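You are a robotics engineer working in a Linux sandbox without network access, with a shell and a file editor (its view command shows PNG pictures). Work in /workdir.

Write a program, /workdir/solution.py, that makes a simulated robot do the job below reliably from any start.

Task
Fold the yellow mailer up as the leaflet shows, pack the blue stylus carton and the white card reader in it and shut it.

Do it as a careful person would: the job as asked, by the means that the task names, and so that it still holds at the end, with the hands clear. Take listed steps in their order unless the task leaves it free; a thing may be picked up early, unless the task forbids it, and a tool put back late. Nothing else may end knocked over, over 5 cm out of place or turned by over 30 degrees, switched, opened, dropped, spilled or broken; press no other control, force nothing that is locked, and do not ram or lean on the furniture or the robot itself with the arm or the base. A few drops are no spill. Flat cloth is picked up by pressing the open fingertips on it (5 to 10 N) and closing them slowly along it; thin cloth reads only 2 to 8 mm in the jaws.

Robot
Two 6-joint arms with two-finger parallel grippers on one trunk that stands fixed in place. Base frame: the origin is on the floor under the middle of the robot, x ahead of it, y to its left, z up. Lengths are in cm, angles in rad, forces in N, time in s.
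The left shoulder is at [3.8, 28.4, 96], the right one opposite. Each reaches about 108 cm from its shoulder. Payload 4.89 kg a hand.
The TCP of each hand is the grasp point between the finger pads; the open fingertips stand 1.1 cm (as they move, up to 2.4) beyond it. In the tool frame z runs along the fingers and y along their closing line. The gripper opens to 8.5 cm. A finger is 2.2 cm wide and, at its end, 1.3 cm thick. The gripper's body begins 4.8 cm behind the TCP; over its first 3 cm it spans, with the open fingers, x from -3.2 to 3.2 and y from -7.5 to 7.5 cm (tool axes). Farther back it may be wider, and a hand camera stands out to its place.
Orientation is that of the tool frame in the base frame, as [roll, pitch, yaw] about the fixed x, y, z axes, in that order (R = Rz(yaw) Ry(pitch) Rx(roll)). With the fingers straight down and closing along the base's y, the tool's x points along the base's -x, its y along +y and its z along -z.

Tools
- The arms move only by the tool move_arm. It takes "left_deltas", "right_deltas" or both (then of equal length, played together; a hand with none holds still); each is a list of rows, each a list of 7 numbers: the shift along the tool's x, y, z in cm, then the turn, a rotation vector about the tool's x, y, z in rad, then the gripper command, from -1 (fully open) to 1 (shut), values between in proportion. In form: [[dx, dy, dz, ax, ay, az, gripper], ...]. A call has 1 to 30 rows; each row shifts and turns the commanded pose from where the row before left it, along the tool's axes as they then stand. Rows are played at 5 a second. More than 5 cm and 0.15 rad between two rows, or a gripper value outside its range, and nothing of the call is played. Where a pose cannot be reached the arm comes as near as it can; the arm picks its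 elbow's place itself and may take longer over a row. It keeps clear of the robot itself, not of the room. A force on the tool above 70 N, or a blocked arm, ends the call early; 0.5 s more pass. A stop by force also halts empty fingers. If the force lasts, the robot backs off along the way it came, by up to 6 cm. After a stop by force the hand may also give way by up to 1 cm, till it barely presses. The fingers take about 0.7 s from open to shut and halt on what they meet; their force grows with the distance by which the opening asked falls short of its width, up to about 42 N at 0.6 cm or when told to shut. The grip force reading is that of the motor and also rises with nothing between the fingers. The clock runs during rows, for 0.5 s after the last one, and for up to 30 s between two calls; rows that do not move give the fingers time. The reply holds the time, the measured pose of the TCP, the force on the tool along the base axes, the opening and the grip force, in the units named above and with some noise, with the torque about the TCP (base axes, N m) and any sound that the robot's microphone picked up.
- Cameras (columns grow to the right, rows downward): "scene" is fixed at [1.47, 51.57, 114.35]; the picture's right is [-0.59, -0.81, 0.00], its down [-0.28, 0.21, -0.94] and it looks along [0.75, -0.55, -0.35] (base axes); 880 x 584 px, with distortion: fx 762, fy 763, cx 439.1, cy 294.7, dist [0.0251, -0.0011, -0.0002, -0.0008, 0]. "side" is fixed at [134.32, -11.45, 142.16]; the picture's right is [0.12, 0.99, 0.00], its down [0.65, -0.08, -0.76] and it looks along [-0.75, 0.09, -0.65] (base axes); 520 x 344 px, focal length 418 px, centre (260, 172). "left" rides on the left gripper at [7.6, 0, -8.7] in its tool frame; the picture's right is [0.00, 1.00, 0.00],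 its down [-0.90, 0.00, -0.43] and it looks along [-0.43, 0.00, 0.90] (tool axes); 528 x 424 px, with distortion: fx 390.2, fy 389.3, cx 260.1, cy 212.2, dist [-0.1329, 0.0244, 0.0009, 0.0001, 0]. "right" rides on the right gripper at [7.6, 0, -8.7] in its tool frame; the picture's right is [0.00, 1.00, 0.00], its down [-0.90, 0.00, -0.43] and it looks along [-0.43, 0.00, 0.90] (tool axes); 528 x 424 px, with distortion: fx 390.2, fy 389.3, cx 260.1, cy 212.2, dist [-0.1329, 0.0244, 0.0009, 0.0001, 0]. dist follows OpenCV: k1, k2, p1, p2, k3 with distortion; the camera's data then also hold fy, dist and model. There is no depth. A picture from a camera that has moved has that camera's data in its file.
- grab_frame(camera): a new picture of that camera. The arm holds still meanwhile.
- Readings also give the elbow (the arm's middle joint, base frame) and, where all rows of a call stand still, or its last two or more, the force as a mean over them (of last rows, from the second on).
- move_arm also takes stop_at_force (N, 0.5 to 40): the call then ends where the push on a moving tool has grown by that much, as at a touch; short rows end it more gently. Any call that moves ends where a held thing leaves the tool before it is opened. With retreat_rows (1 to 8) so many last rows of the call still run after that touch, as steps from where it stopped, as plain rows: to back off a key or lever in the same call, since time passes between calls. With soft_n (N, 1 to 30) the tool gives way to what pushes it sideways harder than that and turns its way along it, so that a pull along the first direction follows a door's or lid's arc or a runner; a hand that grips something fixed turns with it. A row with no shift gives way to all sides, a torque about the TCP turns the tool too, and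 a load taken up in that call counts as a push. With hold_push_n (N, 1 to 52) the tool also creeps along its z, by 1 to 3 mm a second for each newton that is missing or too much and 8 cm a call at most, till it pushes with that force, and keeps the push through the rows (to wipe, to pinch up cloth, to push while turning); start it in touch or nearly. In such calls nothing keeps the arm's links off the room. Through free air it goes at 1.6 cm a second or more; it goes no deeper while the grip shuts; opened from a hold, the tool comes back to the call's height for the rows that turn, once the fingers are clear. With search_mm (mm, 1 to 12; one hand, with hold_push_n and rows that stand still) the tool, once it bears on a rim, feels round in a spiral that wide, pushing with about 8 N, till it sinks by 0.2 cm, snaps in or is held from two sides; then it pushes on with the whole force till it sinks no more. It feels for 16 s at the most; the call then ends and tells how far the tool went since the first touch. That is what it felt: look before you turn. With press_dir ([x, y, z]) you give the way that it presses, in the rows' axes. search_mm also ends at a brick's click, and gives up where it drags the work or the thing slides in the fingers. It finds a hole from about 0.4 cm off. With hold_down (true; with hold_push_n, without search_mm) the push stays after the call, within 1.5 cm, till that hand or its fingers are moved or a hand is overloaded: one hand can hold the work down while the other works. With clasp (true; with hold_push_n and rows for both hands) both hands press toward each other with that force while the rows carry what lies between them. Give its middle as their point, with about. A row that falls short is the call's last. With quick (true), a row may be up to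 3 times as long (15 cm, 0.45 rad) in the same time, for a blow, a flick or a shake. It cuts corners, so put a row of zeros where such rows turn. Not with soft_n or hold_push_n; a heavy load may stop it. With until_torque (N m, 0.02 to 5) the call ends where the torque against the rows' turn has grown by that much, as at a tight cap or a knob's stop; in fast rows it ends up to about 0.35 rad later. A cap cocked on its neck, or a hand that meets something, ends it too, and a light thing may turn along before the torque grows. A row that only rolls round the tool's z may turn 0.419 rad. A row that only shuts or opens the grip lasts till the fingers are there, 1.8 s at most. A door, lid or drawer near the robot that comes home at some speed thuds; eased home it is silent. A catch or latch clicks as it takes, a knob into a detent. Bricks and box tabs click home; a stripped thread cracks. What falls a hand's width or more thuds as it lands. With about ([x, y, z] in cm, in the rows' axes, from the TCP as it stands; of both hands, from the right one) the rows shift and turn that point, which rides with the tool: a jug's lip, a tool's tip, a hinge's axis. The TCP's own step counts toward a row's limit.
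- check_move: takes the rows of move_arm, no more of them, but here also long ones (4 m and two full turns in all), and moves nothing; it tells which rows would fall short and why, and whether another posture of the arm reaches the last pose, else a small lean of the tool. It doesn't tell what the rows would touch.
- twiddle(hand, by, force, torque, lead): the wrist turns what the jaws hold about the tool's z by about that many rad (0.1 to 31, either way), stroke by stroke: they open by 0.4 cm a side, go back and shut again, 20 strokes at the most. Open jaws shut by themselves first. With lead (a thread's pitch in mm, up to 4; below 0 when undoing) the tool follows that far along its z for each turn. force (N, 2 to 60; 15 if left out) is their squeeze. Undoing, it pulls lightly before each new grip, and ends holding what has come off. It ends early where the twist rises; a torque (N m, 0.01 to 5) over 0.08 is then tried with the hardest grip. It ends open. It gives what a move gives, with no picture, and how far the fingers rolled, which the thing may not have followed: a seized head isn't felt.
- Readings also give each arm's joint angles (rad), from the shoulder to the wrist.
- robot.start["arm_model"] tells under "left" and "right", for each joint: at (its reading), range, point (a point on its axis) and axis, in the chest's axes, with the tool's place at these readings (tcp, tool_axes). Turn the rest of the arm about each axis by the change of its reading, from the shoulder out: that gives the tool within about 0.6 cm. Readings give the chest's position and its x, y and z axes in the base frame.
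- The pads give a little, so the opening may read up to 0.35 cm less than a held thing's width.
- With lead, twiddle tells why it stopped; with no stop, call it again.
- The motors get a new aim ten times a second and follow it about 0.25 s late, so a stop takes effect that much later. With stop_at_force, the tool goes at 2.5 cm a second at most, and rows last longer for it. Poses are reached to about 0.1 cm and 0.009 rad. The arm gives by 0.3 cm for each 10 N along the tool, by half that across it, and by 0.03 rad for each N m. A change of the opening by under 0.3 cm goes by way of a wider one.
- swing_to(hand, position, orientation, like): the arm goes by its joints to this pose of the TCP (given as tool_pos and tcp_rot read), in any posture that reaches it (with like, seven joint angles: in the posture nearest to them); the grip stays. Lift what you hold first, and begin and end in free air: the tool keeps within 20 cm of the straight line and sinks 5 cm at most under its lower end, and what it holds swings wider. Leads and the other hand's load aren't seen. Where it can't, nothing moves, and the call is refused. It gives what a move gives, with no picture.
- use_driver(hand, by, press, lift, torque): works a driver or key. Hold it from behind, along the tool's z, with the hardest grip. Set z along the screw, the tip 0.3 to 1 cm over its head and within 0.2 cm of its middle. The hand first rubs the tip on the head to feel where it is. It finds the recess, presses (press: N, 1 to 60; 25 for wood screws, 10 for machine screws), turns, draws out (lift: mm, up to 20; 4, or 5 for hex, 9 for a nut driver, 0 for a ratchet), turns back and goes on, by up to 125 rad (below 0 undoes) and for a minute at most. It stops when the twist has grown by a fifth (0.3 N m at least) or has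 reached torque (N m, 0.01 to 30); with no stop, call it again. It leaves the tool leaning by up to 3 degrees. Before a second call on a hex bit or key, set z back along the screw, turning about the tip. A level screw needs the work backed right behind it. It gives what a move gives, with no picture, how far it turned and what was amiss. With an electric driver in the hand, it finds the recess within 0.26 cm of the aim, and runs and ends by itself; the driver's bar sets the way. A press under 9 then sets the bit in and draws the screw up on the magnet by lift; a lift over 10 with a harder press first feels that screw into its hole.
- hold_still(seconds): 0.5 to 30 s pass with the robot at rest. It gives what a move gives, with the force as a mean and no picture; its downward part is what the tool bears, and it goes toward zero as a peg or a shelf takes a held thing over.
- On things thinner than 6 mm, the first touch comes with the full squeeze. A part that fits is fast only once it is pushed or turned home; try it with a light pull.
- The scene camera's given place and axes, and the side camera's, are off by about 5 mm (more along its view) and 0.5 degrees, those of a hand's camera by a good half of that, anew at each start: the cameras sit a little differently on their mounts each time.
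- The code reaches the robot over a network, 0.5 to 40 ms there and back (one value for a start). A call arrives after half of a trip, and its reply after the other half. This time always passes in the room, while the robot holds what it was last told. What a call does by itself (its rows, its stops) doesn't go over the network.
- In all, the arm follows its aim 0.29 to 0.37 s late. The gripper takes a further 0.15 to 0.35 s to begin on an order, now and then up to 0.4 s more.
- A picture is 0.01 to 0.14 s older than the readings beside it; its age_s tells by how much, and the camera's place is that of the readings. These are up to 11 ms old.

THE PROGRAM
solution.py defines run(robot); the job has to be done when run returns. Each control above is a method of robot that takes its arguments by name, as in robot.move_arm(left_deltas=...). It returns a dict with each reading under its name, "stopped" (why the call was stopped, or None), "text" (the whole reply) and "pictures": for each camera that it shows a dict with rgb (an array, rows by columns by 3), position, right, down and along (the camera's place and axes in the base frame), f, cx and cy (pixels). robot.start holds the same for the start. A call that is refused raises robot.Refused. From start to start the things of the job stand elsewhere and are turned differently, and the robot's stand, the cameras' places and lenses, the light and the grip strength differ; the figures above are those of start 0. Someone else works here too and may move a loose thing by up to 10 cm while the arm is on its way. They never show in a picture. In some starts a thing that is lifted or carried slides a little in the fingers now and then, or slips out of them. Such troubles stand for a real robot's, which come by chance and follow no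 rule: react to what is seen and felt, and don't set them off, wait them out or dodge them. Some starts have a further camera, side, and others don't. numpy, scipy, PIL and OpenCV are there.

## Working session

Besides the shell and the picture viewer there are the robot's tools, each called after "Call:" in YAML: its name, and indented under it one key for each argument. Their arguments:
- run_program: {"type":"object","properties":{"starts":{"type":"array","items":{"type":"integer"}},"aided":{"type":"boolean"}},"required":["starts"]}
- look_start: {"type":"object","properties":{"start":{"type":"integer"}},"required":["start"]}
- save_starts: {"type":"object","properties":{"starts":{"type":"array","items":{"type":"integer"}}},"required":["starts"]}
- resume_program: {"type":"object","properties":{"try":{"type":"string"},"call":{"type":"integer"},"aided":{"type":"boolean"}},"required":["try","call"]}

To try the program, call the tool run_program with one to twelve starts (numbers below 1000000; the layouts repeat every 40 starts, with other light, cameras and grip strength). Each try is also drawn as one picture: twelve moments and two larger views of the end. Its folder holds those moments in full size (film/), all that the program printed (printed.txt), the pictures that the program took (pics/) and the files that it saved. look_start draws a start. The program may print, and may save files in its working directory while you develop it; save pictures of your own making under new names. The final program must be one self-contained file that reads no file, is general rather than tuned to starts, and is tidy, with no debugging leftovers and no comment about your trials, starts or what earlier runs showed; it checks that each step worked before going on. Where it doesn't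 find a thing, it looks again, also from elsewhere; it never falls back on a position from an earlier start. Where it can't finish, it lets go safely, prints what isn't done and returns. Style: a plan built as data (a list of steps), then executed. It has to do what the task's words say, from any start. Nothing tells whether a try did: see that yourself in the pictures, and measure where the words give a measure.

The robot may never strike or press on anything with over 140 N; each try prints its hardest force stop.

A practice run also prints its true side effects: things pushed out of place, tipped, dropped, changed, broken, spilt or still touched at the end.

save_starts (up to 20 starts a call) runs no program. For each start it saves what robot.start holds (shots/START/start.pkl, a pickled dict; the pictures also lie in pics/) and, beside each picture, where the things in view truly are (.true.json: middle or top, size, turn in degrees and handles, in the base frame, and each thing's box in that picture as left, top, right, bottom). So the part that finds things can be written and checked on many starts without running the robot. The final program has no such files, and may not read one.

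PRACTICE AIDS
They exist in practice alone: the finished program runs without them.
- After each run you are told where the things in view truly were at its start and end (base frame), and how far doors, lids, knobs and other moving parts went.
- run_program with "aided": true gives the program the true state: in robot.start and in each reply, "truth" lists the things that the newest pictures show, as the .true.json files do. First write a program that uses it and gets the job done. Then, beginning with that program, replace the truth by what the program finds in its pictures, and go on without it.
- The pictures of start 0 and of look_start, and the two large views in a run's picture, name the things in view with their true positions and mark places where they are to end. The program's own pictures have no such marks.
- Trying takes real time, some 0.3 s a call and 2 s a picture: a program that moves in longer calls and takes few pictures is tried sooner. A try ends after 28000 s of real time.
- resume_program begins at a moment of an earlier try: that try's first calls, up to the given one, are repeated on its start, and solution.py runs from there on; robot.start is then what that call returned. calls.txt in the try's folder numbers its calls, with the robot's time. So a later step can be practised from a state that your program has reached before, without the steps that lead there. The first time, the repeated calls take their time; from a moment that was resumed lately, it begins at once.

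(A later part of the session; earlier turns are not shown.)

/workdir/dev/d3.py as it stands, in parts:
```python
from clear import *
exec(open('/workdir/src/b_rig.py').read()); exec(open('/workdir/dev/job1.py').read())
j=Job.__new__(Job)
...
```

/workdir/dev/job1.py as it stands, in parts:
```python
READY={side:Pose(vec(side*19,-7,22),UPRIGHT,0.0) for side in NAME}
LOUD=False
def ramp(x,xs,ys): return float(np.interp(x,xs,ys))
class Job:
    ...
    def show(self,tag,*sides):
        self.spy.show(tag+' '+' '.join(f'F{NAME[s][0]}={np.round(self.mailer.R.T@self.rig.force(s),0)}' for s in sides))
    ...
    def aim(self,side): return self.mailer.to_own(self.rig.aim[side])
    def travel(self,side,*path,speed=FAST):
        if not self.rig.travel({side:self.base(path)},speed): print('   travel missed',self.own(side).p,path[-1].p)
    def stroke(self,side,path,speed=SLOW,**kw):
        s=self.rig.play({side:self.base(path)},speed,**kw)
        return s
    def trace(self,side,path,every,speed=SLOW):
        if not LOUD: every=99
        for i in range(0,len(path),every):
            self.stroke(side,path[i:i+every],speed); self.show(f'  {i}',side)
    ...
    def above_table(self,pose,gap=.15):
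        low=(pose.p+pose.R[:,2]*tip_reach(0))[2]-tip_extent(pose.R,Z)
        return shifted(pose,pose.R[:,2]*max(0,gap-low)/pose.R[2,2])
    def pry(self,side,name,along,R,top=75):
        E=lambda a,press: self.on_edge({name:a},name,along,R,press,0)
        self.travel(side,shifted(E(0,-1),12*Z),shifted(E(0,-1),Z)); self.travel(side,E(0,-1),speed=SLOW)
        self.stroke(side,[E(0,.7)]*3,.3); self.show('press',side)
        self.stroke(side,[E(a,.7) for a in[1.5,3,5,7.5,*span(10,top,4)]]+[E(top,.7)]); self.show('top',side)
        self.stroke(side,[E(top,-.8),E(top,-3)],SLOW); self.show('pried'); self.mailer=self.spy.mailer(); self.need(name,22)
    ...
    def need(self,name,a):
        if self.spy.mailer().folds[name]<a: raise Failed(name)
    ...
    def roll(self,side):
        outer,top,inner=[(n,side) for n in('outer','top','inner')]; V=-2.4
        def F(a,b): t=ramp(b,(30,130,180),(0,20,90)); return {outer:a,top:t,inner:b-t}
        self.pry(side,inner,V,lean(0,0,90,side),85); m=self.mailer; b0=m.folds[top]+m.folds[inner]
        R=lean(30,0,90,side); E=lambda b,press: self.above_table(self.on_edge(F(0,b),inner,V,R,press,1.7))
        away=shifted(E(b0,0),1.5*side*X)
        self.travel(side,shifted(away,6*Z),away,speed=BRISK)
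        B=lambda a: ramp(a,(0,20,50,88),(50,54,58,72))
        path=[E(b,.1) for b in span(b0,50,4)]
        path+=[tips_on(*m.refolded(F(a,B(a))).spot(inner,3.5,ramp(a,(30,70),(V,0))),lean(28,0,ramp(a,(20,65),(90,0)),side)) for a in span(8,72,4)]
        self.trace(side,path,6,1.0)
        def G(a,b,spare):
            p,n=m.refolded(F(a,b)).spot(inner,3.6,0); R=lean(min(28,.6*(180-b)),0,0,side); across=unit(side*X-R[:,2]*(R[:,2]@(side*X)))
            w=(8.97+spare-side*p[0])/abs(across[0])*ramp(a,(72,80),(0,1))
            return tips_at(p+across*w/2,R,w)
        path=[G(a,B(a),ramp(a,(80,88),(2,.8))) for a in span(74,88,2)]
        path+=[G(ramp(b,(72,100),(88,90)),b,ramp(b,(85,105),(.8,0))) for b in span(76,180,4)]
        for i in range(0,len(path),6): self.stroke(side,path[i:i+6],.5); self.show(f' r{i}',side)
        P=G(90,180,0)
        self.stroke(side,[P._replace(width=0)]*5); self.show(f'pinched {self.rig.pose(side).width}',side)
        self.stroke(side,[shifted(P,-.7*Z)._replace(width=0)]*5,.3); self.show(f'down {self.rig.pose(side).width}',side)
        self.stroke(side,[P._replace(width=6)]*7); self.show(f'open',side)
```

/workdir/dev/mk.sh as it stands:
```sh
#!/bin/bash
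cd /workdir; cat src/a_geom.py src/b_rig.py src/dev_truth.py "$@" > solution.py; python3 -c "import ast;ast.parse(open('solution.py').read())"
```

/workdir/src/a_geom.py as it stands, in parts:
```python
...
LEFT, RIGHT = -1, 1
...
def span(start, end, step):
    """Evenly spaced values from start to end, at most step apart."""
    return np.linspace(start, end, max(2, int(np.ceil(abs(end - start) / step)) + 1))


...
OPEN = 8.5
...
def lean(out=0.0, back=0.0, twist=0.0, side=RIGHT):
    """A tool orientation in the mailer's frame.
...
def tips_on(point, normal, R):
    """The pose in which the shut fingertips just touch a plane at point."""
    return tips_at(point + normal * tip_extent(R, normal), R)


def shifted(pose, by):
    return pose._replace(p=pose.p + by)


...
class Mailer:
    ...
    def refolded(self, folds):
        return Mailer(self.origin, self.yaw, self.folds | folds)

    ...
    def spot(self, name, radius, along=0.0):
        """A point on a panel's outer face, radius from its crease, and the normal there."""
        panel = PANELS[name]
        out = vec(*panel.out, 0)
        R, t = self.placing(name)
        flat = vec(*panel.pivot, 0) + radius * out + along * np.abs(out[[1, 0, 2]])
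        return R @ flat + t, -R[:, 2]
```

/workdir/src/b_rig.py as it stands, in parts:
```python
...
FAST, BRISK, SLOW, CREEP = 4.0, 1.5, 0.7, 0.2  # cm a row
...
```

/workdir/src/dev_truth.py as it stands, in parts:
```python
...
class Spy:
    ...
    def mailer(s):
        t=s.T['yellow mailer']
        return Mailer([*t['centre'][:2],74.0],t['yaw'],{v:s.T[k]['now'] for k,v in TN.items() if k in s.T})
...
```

Call:
resume_program:
  try: "runs/013_start5"
  call: 25
  aided: true

```text
start 5: the program ran to its end; ended at 354 s after 121 calls; force stops 0; side effects: mailer is still touched; mailer right roll is still touched; mailer right inner is still touched; picture: runs/021_start5/film.png
truly, at the start (base frame, cm): yellow mailer middle [63.9, 6.0, 74.1], turned -26.0 degrees; blue stylus carton middle [102.6, -7.3, 74.8], turned -114.0 degrees; yellow mailer inside top [64.1, 6.3, 74.3], turned -26.0 degrees; white card reader middle [87.1, 9.8, 74.8], turned -92.0 degrees; yellow mailer right front ear middle [70.0, -5.9, 74.1], turned to -0.0 degrees (shut 90.0, open 0.0); yellow mailer front wall middle [60.4, -1.2, 74.1], turned to 0.0 degrees (shut 90.0, open 0.0); yellow mailer right outer wall middle [74.4, 0.8, 74.1], turned to -0.0 degrees (shut 90.0, open 0.0); yellow mailer right wall top middle [77.3, -0.7, 74.1], turned to -0.0 degrees (shut 90.0, open 0.0); yellow mailer right inner wall middle [80.2, -2.0, 74.1], turned to -0.0 degrees (shut 90.0, open 0.0); yellow mailer left lid wing middle [62.1, 24.6, 74.1], turned to 0.0 degrees (shut 90.0, open 0.0); yellow mailer tuck flap middle [74.2, 27.0, 74.1], turned to -0.0 degrees (shut 90.0, open 0.0); yellow mailer left front ear middle [50.8, 3.6, 74.1], turned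 to -0.0 degrees (shut 90.0, open 0.0); yellow mailer lid middle [70.9, 20.3, 74.1], turned to -0.0 degrees (shut 90.0, open 0.0); magnifying glass middle [66.5, -56.6, 82.9], turned -131.0 degrees; yellow mailer left back ear middle [57.7, 17.8, 74.1], turned to 0.0 degrees (shut 90.0, open 0.0); yellow mailer right back ear middle [77.0, 8.3, 74.1], turned to 0.0 degrees (shut 90.0, open 0.0)
truly, at the end (base frame, cm): yellow mailer middle [60.4, 12.0, 74.1], turned -86.0 degrees; blue stylus carton middle [102.6, -7.3, 74.8], turned -114.0 degrees; yellow mailer inside top [60.8, 12.0, 74.3], turned -86.0 degrees; white card reader middle [89.1, 4.3, 74.8], turned -56.0 degrees; yellow mailer right outer wall middle [61.2, 0.3, 74.1], turned to -0.1 degrees (shut 90.0, open 0.0); yellow mailer right front ear middle [57.9, 3.1, 77.1], turned to 83.4 degrees (shut 90.0, open 0.0); yellow mailer left front ear middle [56.8, 20.4, 77.1], turned to 87.1 degrees (shut 90.0, open 0.0); yellow mailer left back ear middle [63.2, 21.1, 77.2], turned to 80.8 degrees (shut 90.0, open 0.0); yellow mailer right back ear middle [64.3, 3.3, 77.2], turned to 78.5 degrees (shut 90.0, open 0.0); yellow mailer right wall top middle [61.4, -2.9, 74.1], turned to 0.3 degrees (shut 90.0, open 0.0); yellow mailer left outer wall middle [59.7, 23.8, 74.2], turned to 0.1 degrees (shut 90.0, open 0.0); yellow mailer right inner wall middle [61.6, -6.1, 74.2], turned to 0.8 degrees (shut 90.0, open 0.0); yellow mailer left wall top middle [59.5, 27.0, 74.2], turned to -0.0 degrees (shut 90.0, open 0.0); yellow mailer left lid wing middle [66.3, 22.2, 84.9], turned to 0.2 degrees (shut 90.0, open 0.0); yellow mailer left inner wall middle [59.4, 29.4, 76.0], turned to 40.3 degrees (shut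 90.0, open 0.0); yellow mailer front wall middle [55.1, 11.7, 77.0], turned to 85.9 degrees (shut 90.0, open 0.0)
truly, parts that move: yellow mailer right front ear turns from 90 (shut) to 0 (open) degrees: -0 at the start, -62.9 to 153.6 on the way, 83.4 at the end; yellow mailer front wall turns from 90 (shut) to 0 (open) degrees: 0 at the start, 0 to 156.4 on the way, 85.9 at the end; yellow mailer right outer wall turns from 90 (shut) to 0 (open) degrees: -0 at the start, -6 to 0.3 on the way, -0.1 at the end; yellow mailer right wall top turns from 90 (shut) to 0 (open) degrees: -0 at the start, -1.4 to 3.1 on the way, 0.3 at the end; yellow mailer right inner wall turns from 90 (shut) to 0 (open) degrees: -0 at the start, -0 to 3 on the way, 0.8 at the end; yellow mailer left lid wing turns from 90 (shut) to 0 (open) degrees: 0 at the start, 0 to 0.2 on the way, 0.2 at the end; yellow mailer tuck flap turns from 90 (shut) to 0 (open) degrees: -0 at the start, -3.3 to 83.4 on the way, 15.7 at the end; yellow mailer left front ear turns from 90 (shut) to 0 (open) degrees: -0 at the start, -62.9 to 160.6 on the way, 87.1 at the end
#5 hold Fl=[-4. -9. 36.]  @ 60.2 11.9 74.1 -88.0 0
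#8 press Fr=[  4. -15.   6.]  @ 60.5 11.9 74.1 -87.0 0
#9 top Fr=[ 5. -9. 14.] front=71
#10 pried  front=34
#13 held Fr=[ 3. -6. 10.] front=155 feL=-55 feR=-55
#14 free  front=81 feL=-28 feR=-28
#16 held Fr=[ 0. -6.  7.] front=156 feL=-63 feR=-63
#17 free  front=86 feL=-30 feR=-30
#25 hold Fr=[-0. -7. 34.] 
#29 press Fl=[ 1. 20. -0.] 
#30 top Fl=[-1.  8.  9.] tuck=72
#31 pried  tuck=34
#34 pinched 0.3 Fl=[1. 5. 2.] lid=3 tuck=83
   ! 35 stopped in row 3 (right hand): the held thing left the tool; the commanded pose is now the measured one
#39 hold Fr=[-1. -3. 35.] front=85
#41 swung Fl=[-0.  2. -1.] back=127 lid=6 tuck=-3 outerR=-6 topR=3 innerR=3 @ 60.3 11.9 74.7 -87.0 0
#43 open Fl=[1. 0. 0.] back=64 lid=1 tuck=15 outerR=-1 topR=-0 @ 60.3 12.0 74.2 -87.0 0
#46 130 Fl=[0. 1. 3.] back=130
#47 held Fl=[ 3. 12. 20.] back=146 beL=-17 beR=-17
#48 free  back=79 beL=-8 beR=-8
#50 held Fl=[ 1. 12. 17.] back=148 beL=-23 beR=-23
#51 free  back=83 beL=-10 beR=-10
#53 held Fl=[-4. 11. 17.] back=148 beL=-24 beR=-24
#54 free  back=85 beL=-11 beR=-11
   ! 57 stopped in row 4 (right hand): the held thing left the tool; the commanded pose is now the measured one
#61 back  innerR=1
#64 hold Fl=[-0. -7. 34.] 
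#67 held Fr=[ 1. -0. -1.] front=78 feR=154
#69 front  feR=84
#72 held Fr=[-0. -0.  1.] back=74 beR=150
#74 back  beR=79
#82 hold Fr=[ 5. -7. 34.] 
#85 held Fl=[0. 0. 1.] feL=161
#87 front  front=75 feL=87
#90 held Fl=[ 0. -1. -1.] back=70 beL=155
#92 back  beL=81
#95 ears  
#100 upright  front=87 back=86
#104 up  
#107 press Fl=[-20.  -2.   2.] 
#108 top Fl=[-3. -3. 17.] innerL=83
#109 pried  innerL=40
#112   0 Fl=[-0. -0.  0.] 
#113  r0 Fl=[-0. -0.  0.] 
#114  r6 Fl=[-0.  0.  0.] 
#115  r12 Fl=[ 0. -1. -0.] beL=86
#116  r18 Fl=[-0. -0.  0.] 
#117  r24 Fl=[-1. -0.  1.] 
#118  r30 Fl=[-1.  0.  0.] 
#119 pinched 0.31 Fl=[-1.  1.  0.] feL=91 beL=91
#120 down 0.31 Fl=[-1. -6. 18.] 
#121 open Fl=[1. 0. 1.] feL=87 beL=81
```

```bash
cd /workdir && python3 - <<'E'
s=open('dev/job1.py').read()
s=s.replace("""        self.pry(side,inner,V,lean(0,0,90,side),85); m=self.mailer;""","""        if self.mailer.folds[inner]<20: self.pry(side,inner,V,lean(0,0,90,side),75)
        m=self.mailer;""")
s=s.replace("self.trace(side,path,6,1.0)","self.trace(side,path,3,1.0); self.need(outer,50)").replace("LOUD=False","LOUD=True")
open('dev/job1.py','w').write(s)
E
cat > dev/r.py <<'E'
def run(robot):
  try:
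    j=Job(robot); j.rig.aim[LEFT]=j.rig.aim[LEFT]._replace(width=0); j.rig.aim[RIGHT]=j.rig.aim[RIGHT]._replace(width=OPEN); j.show('')
    j.roll(LEFT)
  except Failed as e: print('FAILED',e)
E
dev/mk.sh dev/job1.py dev/r.py
```

```text
(no output)
```

Call:
resume_program:
  try: "runs/021_start5"
  call: 134
  aided: true

```text
start 5: the program ran to its end; ended at 338 s after 10 calls; force stops 0; side effects: mailer is still touched; mailer right roll is still touched; mailer right inner is still touched; picture: runs/022_start5/film.png
truly, at the start (base frame, cm): yellow mailer middle [63.9, 6.0, 74.1], turned -26.0 degrees; blue stylus carton middle [102.6, -7.3, 74.8], turned -114.0 degrees; yellow mailer inside top [64.1, 6.3, 74.3], turned -26.0 degrees; white card reader middle [87.1, 9.8, 74.8], turned -92.0 degrees; yellow mailer right front ear middle [70.0, -5.9, 74.1], turned to -0.0 degrees (shut 90.0, open 0.0); yellow mailer front wall middle [60.4, -1.2, 74.1], turned to 0.0 degrees (shut 90.0, open 0.0); yellow mailer right outer wall middle [74.4, 0.8, 74.1], turned to -0.0 degrees (shut 90.0, open 0.0); yellow mailer right wall top middle [77.3, -0.7, 74.1], turned to -0.0 degrees (shut 90.0, open 0.0); yellow mailer right inner wall middle [80.2, -2.0, 74.1], turned to -0.0 degrees (shut 90.0, open 0.0); yellow mailer left lid wing middle [62.1, 24.6, 74.1], turned to 0.0 degrees (shut 90.0, open 0.0); yellow mailer tuck flap middle [74.2, 27.0, 74.1], turned to -0.0 degrees (shut 90.0, open 0.0); yellow mailer left front ear middle [50.8, 3.6, 74.1], turned to -0.0 degrees (shut 90.0, open 0.0); yellow mailer lid middle [70.9, 20.3, 74.1], turned to -0.0 degrees (shut 90.0, open 0.0); magnifying glass middle [66.5, -56.6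, 82.9], turned -131.0 degrees; yellow mailer left back ear middle [57.7, 17.8, 74.1], turned to 0.0 degrees (shut 90.0, open 0.0); yellow mailer right back ear middle [77.0, 8.3, 74.1], turned to 0.0 degrees (shut 90.0, open 0.0)
truly, at the end (base frame, cm): yellow mailer middle [60.6, 12.1, 74.1], turned -87.0 degrees; blue stylus carton middle [102.6, -7.3, 74.8], turned -114.0 degrees; yellow mailer inside top [61.0, 12.1, 74.3], turned -87.0 degrees; white card reader middle [89.1, 4.3, 74.8], turned -56.0 degrees; yellow mailer right outer wall middle [61.2, 0.3, 74.1], turned to -0.0 degrees (shut 90.0, open 0.0); yellow mailer right front ear middle [57.9, 3.1, 77.0], turned to 83.0 degrees (shut 90.0, open 0.0); yellow mailer right back ear middle [64.2, 3.3, 77.1], turned to 77.3 degrees (shut 90.0, open 0.0); yellow mailer right wall top middle [61.3, -2.9, 74.1], turned to -0.1 degrees (shut 90.0, open 0.0); yellow mailer left lid wing middle [65.9, 22.2, 85.0], turned to 0.2 degrees (shut 90.0, open 0.0); yellow mailer right inner wall middle [61.5, -6.0, 74.2], turned to 0.3 degrees (shut 90.0, open 0.0); yellow mailer left back ear middle [63.2, 21.1, 77.1], turned to 80.2 degrees (shut 90.0, open 0.0); yellow mailer left front ear middle [57.0, 20.6, 77.0], turned to 85.4 degrees (shut 90.0, open 0.0); yellow mailer left outer wall middle [60.0, 23.8, 74.2], turned to 0.1 degrees (shut 90.0, open 0.0); yellow mailer lid middle [66.4, 12.4, 84.9], turned to 1.4 degrees (shut 90.0, open 0.0); yellow mailer front wall middle [55.3, 11.8, 77.0], turned to 86.5 degrees (shut 90.0, open 0.0); yellow mailer right lid wing middle [66.9, 2.6, 85.0], turned to 0.1 degrees (shut 90.0, open 0.0)
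truly, parts that move: yellow mailer right front ear turns from 90 (shut) to 0 (open) degrees: -0 at the start, -62.6 to 152.9 on the way, 83 at the end; yellow mailer front wall turns from 90 (shut) to 0 (open) degrees: 0 at the start, 0 to 156.4 on the way, 86.5 at the end; yellow mailer right outer wall turns from 90 (shut) to 0 (open) degrees: -0 at the start, -4.4 to 0.2 on the way, -0 at the end; yellow mailer right wall top turns from 90 (shut) to 0 (open) degrees: -0 at the start, -1 to 2.5 on the way, -0.1 at the end; yellow mailer right inner wall turns from 90 (shut) to 0 (open) degrees: -0 at the start, -0 to 2 on the way, 0.3 at the end; yellow mailer left lid wing turns from 90 (shut) to 0 (open) degrees: 0 at the start, 0 to 0.2 on the way, 0.2 at the end; yellow mailer tuck flap turns from 90 (shut) to 0 (open) degrees: -0 at the start, -3.1 to 83.8 on the way, 16 at the end; yellow mailer left front ear turns from 90 (shut) to 0 (open) degrees: -0 at the start, -62.6 to 160.7 on the way, 85.4 at the end
#2   front=86 back=86 feL=85 innerL=40 feR=83 beR=77 @ 60.6 12.1 74.1 -87.0 0
#4   0 Fl=[ 0.  0. -0.] innerL=42
#5   3 Fl=[-0. -1. -1.] beL=80 outerL=10 topL=4 innerL=52
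#6   6 Fl=[-1. -0. -0.] outerL=13 topL=7 innerL=64
#7   9 Fl=[1. 0. 0.] outerL=0 topL=-0 innerL=40
#8   12 Fl=[ 0. -0.  1.] 
#9   15 Fl=[-0. -0.  0.] 
#10   18 Fl=[-1. -0. -0.] 
FAILED ('outer', -1)
```

```bash
cd /workdir && python3 - <<'E'
s=open('dev/job1.py').read()
a=s.index("        if self.mailer.folds[inner]<20"); b=s.index("        def G(a,b,spare)")
s=s[:a]+'''        if self.mailer.folds[inner]<20: self.pry(side,inner,V,lean(0,0,90,side),66)
        m=self.mailer
        B=lambda a: ramp(a,(0,50,88),(58,58,70))
        P=lambda a: self.above_table(tips_on(*m.refolded(F(a,B(a))).spot(inner,ramp(a,(25,72),(1.7,3.3)),ramp(a,(30,70),(V,0))),lean(ramp(a,(0,30),(35,28)),0,ramp(a,(30,68),(90,0)),side)))
        away=shifted(P(0),5*side*X)
        self.travel(side,shifted(away,6*Z),away,speed=BRISK)
        self.stroke(side,[P(0)]); self.show('under',side)
        self.trace(side,[P(a) for a in span(0,72,4)],6,1.0); self.need(outer,50)
'''+s[b:]
s=s.replace("ramp(b,(72,100),(88,90))","ramp(b,(70,100),(88,90))").replace("span(76,180,4)","span(74,180,4)")
open('dev/job1.py','w').write(s)
E
dev/mk.sh dev/job1.py dev/r.py
```

```text
(no output)
```

Call:
resume_program:
  try: "runs/021_start5"
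  call: 129
  aided: true

```text
start 5: the program ran to its end; ended at 357 s after 22 calls; force stops 0; side effects: mailer is still touched; mailer right roll is still touched; mailer right inner is still touched; mailer left inner is still touched; picture: runs/023_start5/film.png
truly, at the start (base frame, cm): yellow mailer middle [63.9, 6.0, 74.1], turned -26.0 degrees; blue stylus carton middle [102.6, -7.3, 74.8], turned -114.0 degrees; yellow mailer inside top [64.1, 6.3, 74.3], turned -26.0 degrees; white card reader middle [87.1, 9.8, 74.8], turned -92.0 degrees; yellow mailer right front ear middle [70.0, -5.9, 74.1], turned to -0.0 degrees (shut 90.0, open 0.0); yellow mailer front wall middle [60.4, -1.2, 74.1], turned to 0.0 degrees (shut 90.0, open 0.0); yellow mailer right outer wall middle [74.4, 0.8, 74.1], turned to -0.0 degrees (shut 90.0, open 0.0); yellow mailer right wall top middle [77.3, -0.7, 74.1], turned to -0.0 degrees (shut 90.0, open 0.0); yellow mailer right inner wall middle [80.2, -2.0, 74.1], turned to -0.0 degrees (shut 90.0, open 0.0); yellow mailer left lid wing middle [62.1, 24.6, 74.1], turned to 0.0 degrees (shut 90.0, open 0.0); yellow mailer tuck flap middle [74.2, 27.0, 74.1], turned to -0.0 degrees (shut 90.0, open 0.0); yellow mailer left front ear middle [50.8, 3.6, 74.1], turned to -0.0 degrees (shut 90.0, open 0.0); yellow mailer lid middle [70.9, 20.3, 74.1], turned to -0.0 degrees (shut 90.0, open 0.0); magnifying glass middle [66.5, -56.6, 82.9], turned -131.0 degrees; yellow mailer left back ear middle [57.7, 17.8, 74.1], turned to 0.0 degrees (shut 90.0, open 0.0); yellow mailer right back ear middle [77.0, 8.3, 74.1], turned to 0.0 degrees (shut 90.0, open 0.0)
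truly, at the end (base frame, cm): yellow mailer middle [60.6, 12.1, 74.1], turned -87.0 degrees; blue stylus carton middle [102.6, -7.3, 74.8], turned -114.0 degrees; yellow mailer inside top [61.0, 12.1, 74.3], turned -87.0 degrees; white card reader middle [89.1, 4.3, 74.8], turned -56.0 degrees; yellow mailer left wall top middle [60.1, 21.1, 80.2], turned to 40.4 degrees (shut 90.0, open 0.0); yellow mailer left inner wall middle [60.2, 19.0, 78.4], turned to 100.5 degrees (shut 90.0, open 0.0); yellow mailer left outer wall middle [60.1, 21.1, 77.1], turned to 86.4 degrees (shut 90.0, open 0.0); yellow mailer right outer wall middle [61.2, 0.4, 74.1], turned to -0.0 degrees (shut 90.0, open 0.0); yellow mailer right front ear middle [57.9, 3.2, 77.1], turned to 82.9 degrees (shut 90.0, open 0.0); yellow mailer left front ear middle [57.0, 20.5, 77.1], turned to 88.9 degrees (shut 90.0, open 0.0); yellow mailer left back ear middle [63.4, 20.8, 77.2], turned to 88.7 degrees (shut 90.0, open 0.0); yellow mailer right wall top middle [61.4, -2.9, 74.1], turned to -0.0 degrees (shut 90.0, open 0.0); yellow mailer right back ear middle [64.4, 3.3, 77.2], turned to 77.3 degrees (shut 90.0, open 0.0); yellow mailer right inner wall middle [61.5, -6.0, 74.2], turned to 0.3 degrees (shut 90.0, open 0.0); yellow mailer left lid wing middle [66.5, 22.2, 84.9], turned to 0.2 degrees (shut 90.0, open 0.0); yellow mailer front wall middle [55.2, 11.8, 77.0], turned to 86.0 degrees (shut 90.0, open 0.0)
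truly, parts that move: yellow mailer right front ear turns from 90 (shut) to 0 (open) degrees: -0 at the start, -62.6 to 152.9 on the way, 82.9 at the end; yellow mailer front wall turns from 90 (shut) to 0 (open) degrees: 0 at the start, 0 to 156.4 on the way, 86 at the end; yellow mailer right outer wall turns from 90 (shut) to 0 (open) degrees: -0 at the start, -4.4 to 0.2 on the way, -0 at the end; yellow mailer right wall top turns from 90 (shut) to 0 (open) degrees: -0 at the start, -1 to 2.5 on the way, -0 at the end; yellow mailer right inner wall turns from 90 (shut) to 0 (open) degrees: -0 at the start, -0 to 2 on the way, 0.3 at the end; yellow mailer left lid wing turns from 90 (shut) to 0 (open) degrees: 0 at the start, 0 to 0.2 on the way, 0.2 at the end; yellow mailer tuck flap turns from 90 (shut) to 0 (open) degrees: -0 at the start, -3.1 to 83.8 on the way, 16 at the end; yellow mailer left front ear turns from 90 (shut) to 0 (open) degrees: -0 at the start, -62.6 to 160.7 on the way, 88.9 at the end
#2   front=87 back=86 feL=85 beL=80 feR=83 beR=77 @ 60.6 12.2 74.1 -87.0 0
#5 press Fl=[-20.  -1.   2.] 
#6 top Fl=[-10.  -5.  18.] innerL=62
#7 pried  innerL=29
#9 under Fl=[-3. -1.  0.] topL=6 innerL=48
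#10   0 Fl=[-2. -0. -0.] outerL=23 innerL=40
#11   6 Fl=[-2. -1.  0.] outerL=48 innerL=42
#12   12 Fl=[-0.  0.  1.] beL=85 outerL=70 topL=8 innerL=50
#13   18 Fl=[-1.  0.  1.] feL=87 outerL=75
#14  r0 Fl=[-0. -1.  1.] feL=90 beL=90 outerL=90
#15  r6 Fl=[ 0. -1.  2.] topL=12 innerL=71
#16  r12 Fl=[-0. -1.  1.] innerL=93
#17  r18 Fl=[-1. -1.  2.] outerL=85 topL=8 innerL=119
   ! 18 stopped in row 6 (left hand): the held thing left the tool; the commanded pose is now the measured one
#18  r24 Fl=[ 1. -0. -0.] outerL=90 topL=20 innerL=131
#19  r30 Fl=[3. 0. 3.] topL=53 innerL=123
#20 pinched 0.92 Fl=[0. 2. 2.] topL=58
#21 down 0.92 Fl=[-2. -5. 20.] innerL=121
#22 open Fl=[0. 0. 0.] outerL=86 topL=40 innerL=100
```

```bash
cd /workdir; ls; ls dev src runs; wc -l src/* dev/*.py
```

```text
dev
pics
runs
shots
solution.py
src
start0
dev:
clear.py
d1.py
d2.py
d3.py
e1.py
e2.py
e3.py
e4.py
job1.py
kin.py
lib0.py
mk.sh
mont.py
r.py
summ.py
vis.py

runs:
003_start0
004_start17
005_start17
006_start17
007_start17
008_start17
009_start17
010_start5
011_start5
012_start5
013_start5
014_start5
015_start5
016_start5
017_start5
018_start5
019_start5
020_start5
021_start5
022_start5
023_start5

src:
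a_geom.py
b_rig.py
dev_truth.py
  188 src/a_geom.py
   88 src/b_rig.py
   31 src/dev_truth.py
   84 dev/clear.py
   16 dev/d1.py
   18 dev/d2.py
   12 dev/d3.py
   16 dev/e1.py
   20 dev/e2.py
   25 dev/e3.py
   29 dev/e4.py
  158 dev/job1.py
   25 dev/kin.py
   78 dev/lib0.py
   16 dev/mont.py
    5 dev/r.py
   12 dev/summ.py
   18 dev/vis.py
  839 total
```

```bash
cd /workdir; cat src/a_geom.py src/b_rig.py src/dev_truth.py; cat dev/mk.sh
```

```text
"""Fold a roll-end mailer, pack a stylus carton and a card reader in it, and shut it.

The mailer's frame: u across it (to its right), v from the front wall toward the lid, z up
from the table. Lengths are in cm, and angles in degrees unless they go to the robot.
"""
from collections import namedtuple

import cv2
import numpy as np
from scipy.spatial.transform import Rotation

X, Y, Z = np.eye(3)
LEFT, RIGHT = -1, 1
NAME = {LEFT: "left", RIGHT: "right"}


class Failed(Exception):
    """A step cannot be brought to a good end."""


# ---------------------------------------------------------------- geometry

def vec(*values):
    return np.array(values, float)


def norm(v):
    return float(np.linalg.norm(v))


def unit(v):
    return np.asarray(v, float) / norm(v)


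def sin(degrees):
    return np.sin(np.radians(degrees))


def cos(degrees):
    return np.cos(np.radians(degrees))


def wrap(degrees, period=360):
    return (degrees + period / 2) % period - period / 2


def span(start, end, step):
    """Evenly spaced values from start to end, at most step apart."""
    return np.linspace(start, end, max(2, int(np.ceil(abs(end - start) / step)) + 1))


def turn(axis, degrees):
    x, y, z = axis
    cross = np.array([[0, -z, y], [z, 0, -x], [-y, x, 0]])
    return np.eye(3) + sin(degrees) * cross + (1 - cos(degrees)) * cross @ cross


def rotvec(matrix):
    return Rotation.from_matrix(matrix).as_rotvec()


# ---------------------------------------------------------------- the gripper

OPEN = 8.5
PAD_WIDTH, PAD_THICK = 2.2, 0.75
UPRIGHT = np.column_stack([-Y, -X, -Z])
Pose = namedtuple("Pose", "p R width")


def tip_reach(width):
    """How far the fingertips stand beyond the TCP at this opening."""
    return 1.13 + 0.93 * (np.sqrt(5.7 ** 2 - (width / 2 - 0.5) ** 2) - 4.293)


def lean(out=0.0, back=0.0, twist=0.0, side=RIGHT):
    """A tool orientation in the mailer's frame.

    With all at zero the fingers point down and close along u, with the camera to the front.
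    The wrist leans out to the given side and back toward the lid; a twist of 90 brings the
    camera round to that side.
    """
    tilt = Rotation.from_rotvec([-back, side * out, 0], degrees=True).as_matrix()
    return tilt @ turn(Z, side * twist) @ UPRIGHT


def tips_at(point, R, width=0.0):
    """The pose with the middle between the fingertips at point."""
    return Pose(np.asarray(point, float) - R[:, 2] * tip_reach(width), R, width)


def tip_extent(R, normal):
    """How far the shut fingertips stand out from their middle, against normal."""
    x, y, z = R.T @ normal
    return abs(x) * PAD_WIDTH / 2 + max(abs(y) * PAD_THICK, abs(y) * 1.3 + z * 0.7)


def tips_on(point, normal, R):
    """The pose in which the shut fingertips just touch a plane at point."""
    return tips_at(point + normal * tip_extent(R, normal), R)


def shifted(pose, by):
    return pose._replace(p=pose.p + by)


# ---------------------------------------------------------------- the mailer

CARD = 0.28
Panel = namedtuple("Panel", "parent pivot out length outline")


def mirrored(half):
    return half + [(-u, v) for u, v in reversed(half)]


def blank_panels():
    """Each panel as it lies flat: a point of its crease, the way out from there, its outline."""
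    notch = [(1.2 * cos(a), -10.85 + 1.2 * sin(a)) for a in (70, 35, 0)]
    round_end = [(5.0 + 2.2 * cos(a), 23.9 + 2.2 * sin(a)) for a in (0, 22, 45, 68, 90)]
    panels = {
        "base": Panel(None, (0, 0), (0, 1), 0, mirrored([(8.83, -5.15), (8.83, 5.15)])),
        "front": Panel("base", (0, -5.15), (0, -1), 5.7,
                       mirrored(notch + [(8.5, -10.85), (8.5, -5.15)])),
        "back": Panel("base", (0, 5.15), (0, 1), 5.8, mirrored([(8.5, 5.15), (8.5, 10.95)])),
        "lid": Panel("back", (0, 10.95), (0, 1), 9.97, mirrored([(7.72, 10.95), (7.72, 20.92)])),
        "tuck": Panel("lid", (0, 20.92), (0, 1), 5.18, mirrored([(7.2, 20.92)] + round_end)),
    }
    ear = [(8.5, 5.42), (12.85, 5.42), (13.15, 5.72), (13.15, 9.1), (10.8, 10.55), (8.5, 10.7)]
    sides = {
        "front ear": ("front", (8.5, -5.15), 4.65, [(u, -v) for u, v in reversed(ear)]),
        "back ear": ("back", (8.5, 5.15), 4.65, ear),
        "outer": ("base", (8.83, 0), 5.8, [(8.83, -5.2), (14.63, -5.2), (14.63, 5.2), (8.83, 5.2)]),
        "top": ("outer", (14.63, 0), 0.69,
                [(14.63, -4.85), (15.32, -4.85), (15.32, 4.85), (14.63, 4.85)]),
        "inner": ("top", (15.32, 0), 5.48,
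                  [(15.32, -4.85), (20.8, -4.5), (20.8, 4.5), (15.32, 4.85)]),
        "wing": ("lid", (7.72, 10.95), 4.78,
                 [(7.72, 11.25), (8.9, 11.6), (10.1, 12.45), (11.3, 13.75), (12.5, 15.5),
                  (12.5, 18.6), (7.72, 20.25)]),
    }
    for side in NAME:
        for name, (parent, (u0, v0), length, outline) in sides.items():
            parent = parent if parent in ("base", "front", "back", "lid") else (parent, side)
            outline = [(side * u, v) for u, v in outline][::side]
            panels[name, side] = Panel(parent, (side * u0, v0), (side, 0), length, outline)
    return panels


PANELS = blank_panels()


class Mailer:
    """Where the mailer lies and how far each crease is folded."""

    def __init__(self, origin, yaw, folds=None):
        self.origin, self.yaw = np.array(origin, float), float(yaw)
        self.folds = dict.fromkeys(list(PANELS)[1:], 0.0) | (folds or {})

    @property
    def R(self):
        return turn(Z, self.yaw)

    def refolded(self, folds):
        return Mailer(self.origin, self.yaw, self.folds | folds)

    def to_base(self, pose):
        return Pose(self.origin + self.R @ pose.p, self.R @ pose.R, pose.width)

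    def to_own(self, pose):
        return Pose(self.R.T @ (pose.p - self.origin), self.R.T @ pose.R, pose.width)

    def placing(self, name):
        """The turn and the shift that take a panel from where it lies flat to where it is."""
        panel = PANELS[name]
        if panel.parent is None:
            return np.eye(3), np.zeros(3)
        R, t = self.placing(panel.parent)
        pivot = vec(*panel.pivot, CARD / 2)
        fold = turn((panel.out[1], -panel.out[0], 0), self.folds[name])
        return R @ fold, t + R @ (pivot - fold @ pivot)

    def spot(self, name, radius, along=0.0):
        """A point on a panel's outer face, radius from its crease, and the normal there."""
        panel = PANELS[name]
        out = vec(*panel.out, 0)
        R, t = self.placing(name)
        flat = vec(*panel.pivot, 0) + radius * out + along * np.abs(out[[1, 0, 2]])
        return R @ flat + t, -R[:, 2]


# ---------------------------------------------------------------- moving the arms

FAST, BRISK, SLOW, CREEP = 4.0, 1.5, 0.7, 0.2  # cm a row
ROWS_A_CALL = 30


def between(a, b, share):
    """The pose part of the way from a to b, with the fingertips on a straight line."""
    R = a.R @ Rotation.from_rotvec(share * rotvec(a.R.T @ b.R)).as_matrix()
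    tip = (1 - share) * (a.p + 2 * a.R[:, 2]) + share * (b.p + 2 * b.R[:, 2])
    return Pose(tip - 2 * R[:, 2], R, (1 - share) * a.width + share * b.width)


class Rig:
    """Both arms, driven by poses in the base frame."""

    def __init__(self, robot):
        self.robot = robot
        self.reading = robot.start
        self.aim = {side: self.pose(side) for side in NAME}

    def pose(self, side):
        name = NAME[side]
        R = Rotation.from_euler("xyz", self.reading[name + "_tcp_rot"]).as_matrix()
        return Pose(vec(*self.reading[name + "_tool_pos"]), R, self.reading[name + "_width"])

    def force(self, side):
        return vec(*self.reading[NAME[side] + "_ft_force"])

    def adopt(self, side):
        """Takes the measured pose of a hand that nothing loads as its commanded pose."""
        self.aim[side] = self.pose(side)._replace(width=self.aim[side].width)

    def row_to(self, side, pose):
        aim = self.aim[side]
        self.aim[side] = pose
        grip = float(np.clip(1 - 2 * pose.width / OPEN, -1, 1))
        return [*(aim.R.T @ (pose.p - aim.p)).tolist(), *rotvec(aim.R.T @ pose.R).tolist(), grip]

    def play(self, paths, speed, **options):
        """Moves along lists of poses, one for each hand; gives why it stopped, or None."""
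        swing = min(0.14, 0.04 + 0.05 * speed)
        at = dict(self.aim)
        steps = []
        for goals in zip(*paths.values()):
            goals = dict(zip(paths, goals))
            count = max(int(np.ceil(max(norm(goal.p - at[side].p) / speed,
                                        norm(rotvec(at[side].R.T @ goal.R)) / swing, 1e-6)))
                        for side, goal in goals.items())
            steps += [{side: between(at[side], goal, (i + 1) / count) for side, goal in goals.items()}
                      for i in range(count)]
            at |= goals
        for first in range(0, len(steps), ROWS_A_CALL):
            rows = {NAME[side] + "_deltas": [self.row_to(side, step[side])
                                             for step in steps[first:first + ROWS_A_CALL]]
                    for side in paths}
            self.reading = self.robot.move_arm(**rows, **options)
            if self.reading["stopped"]:
                for side in paths:
                    self.adopt(side)
                return self.reading["stopped"]
        return None

    def travel(self, paths, speed=FAST):
        """Moves through free air and comes to rest."""
        stopped = self.play({side: path + path[-1:] * 2 for side, path in paths.items()}, speed)
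        if stopped and "left the tool" in stopped:
            stopped = self.play({side: path[-1:] * 3 for side, path in paths.items()}, speed)
        missed = max(norm(self.pose(side).p - path[-1].p) for side, path in paths.items())
        for side in paths:
            self.adopt(side)
        return stopped is None and missed < 2.5

    def feel(self, side, goal, force, speed=CREEP):
        """Moves toward goal until it meets this force; tells whether it did."""
        return self.play({side: [goal]}, speed, stop_at_force=force) is not None

    def push_down(self, side, force):
        """Builds up a downward push and keeps it."""
        aim = self.aim[side]
        self.play({side: [aim] * 4}, CREEP, hold_push_n=force, hold_down=True,
                  press_dir=(aim.R.T @ -Z).tolist())
        self.adopt(side)

    def picture(self, camera):
        return self.robot.grab_frame(camera=camera)["pictures"][camera]


np.set_printoptions(precision=2,suppress=True,linewidth=170)
TN={'front wall':'front','back wall':'back','lid':'lid','tuck flap':'tuck'}
for _s in NAME:
    for _a,_b in(('front ear',)*2,('back ear',)*2,('outer wall','outer'),('wall top','top'),('inner wall','inner'),('lid wing','wing')): TN[NAME[_s]+' '+_a]=(_b,_s)
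def nm(n): return n if isinstance(n,str) else ''.join(w[0] if ' ' in n[0] else w for w in n[0].split())+'LR'[n[1]>0]
class Spy:
    def __init__(s,robot):
        s.r=robot; s.start=robot.start; s.Refused=robot.Refused; s.T={}; s.fresh=set(); s.n=0; s.last={}; s.at=(0,)*5; s.take(robot.start)
    def take(s,rep):
        if rep.get('truth'):
            s.fresh=set()
            for t in rep['truth']:
                k=t['name'].replace('yellow mailer ',''); s.T[k]=t; s.fresh.add(k)
        for l in rep.get('text','').split('\n'):
            if ('left' in l or 'right' in l or 'ound' in l) and not l.startswith(('left_','right_')) and 'joints allow' not in l and 'as much as was asked' not in l: print('   !',s.n,l[:220])
            elif l and ':' not in l and l!='taken': print('   !',s.n,l[:220])
        return rep
    def __getattr__(s,k):
        f=getattr(s.r,k)
        def g(**kw):
            s.n+=1; return s.take(f(**kw))
        return g
    def mailer(s):
        t=s.T['yellow mailer']
        return Mailer([*t['centre'][:2],74.0],t['yaw'],{v:s.T[k]['now'] for k,v in TN.items() if k in s.T})
    def show(s,tag=''):
        t=s.T['yellow mailer']; here=(*t['centre'],t['yaw'],t['tilt']); moved=max(np.abs(np.subtract(here,s.at))/(.25,.25,.15,1.5,1.5))>1
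        if moved: s.at=here
        print(f'#{s.n}',tag,' '.join(f"{nm(v)}={s.T[k]['now']:.0f}" for k,v in TN.items() if k in s.T and abs(s.T[k]['now']-s.last.get(k,0))>1.5 and not s.last.update({k:s.T[k]['now']})),*(('@',*here) if moved else ()))
#!/bin/bash
cd /workdir; cat src/a_geom.py src/b_rig.py src/dev_truth.py "$@" > solution.py; python3 -c "import ast;ast.parse(open('solution.py').read())"
```

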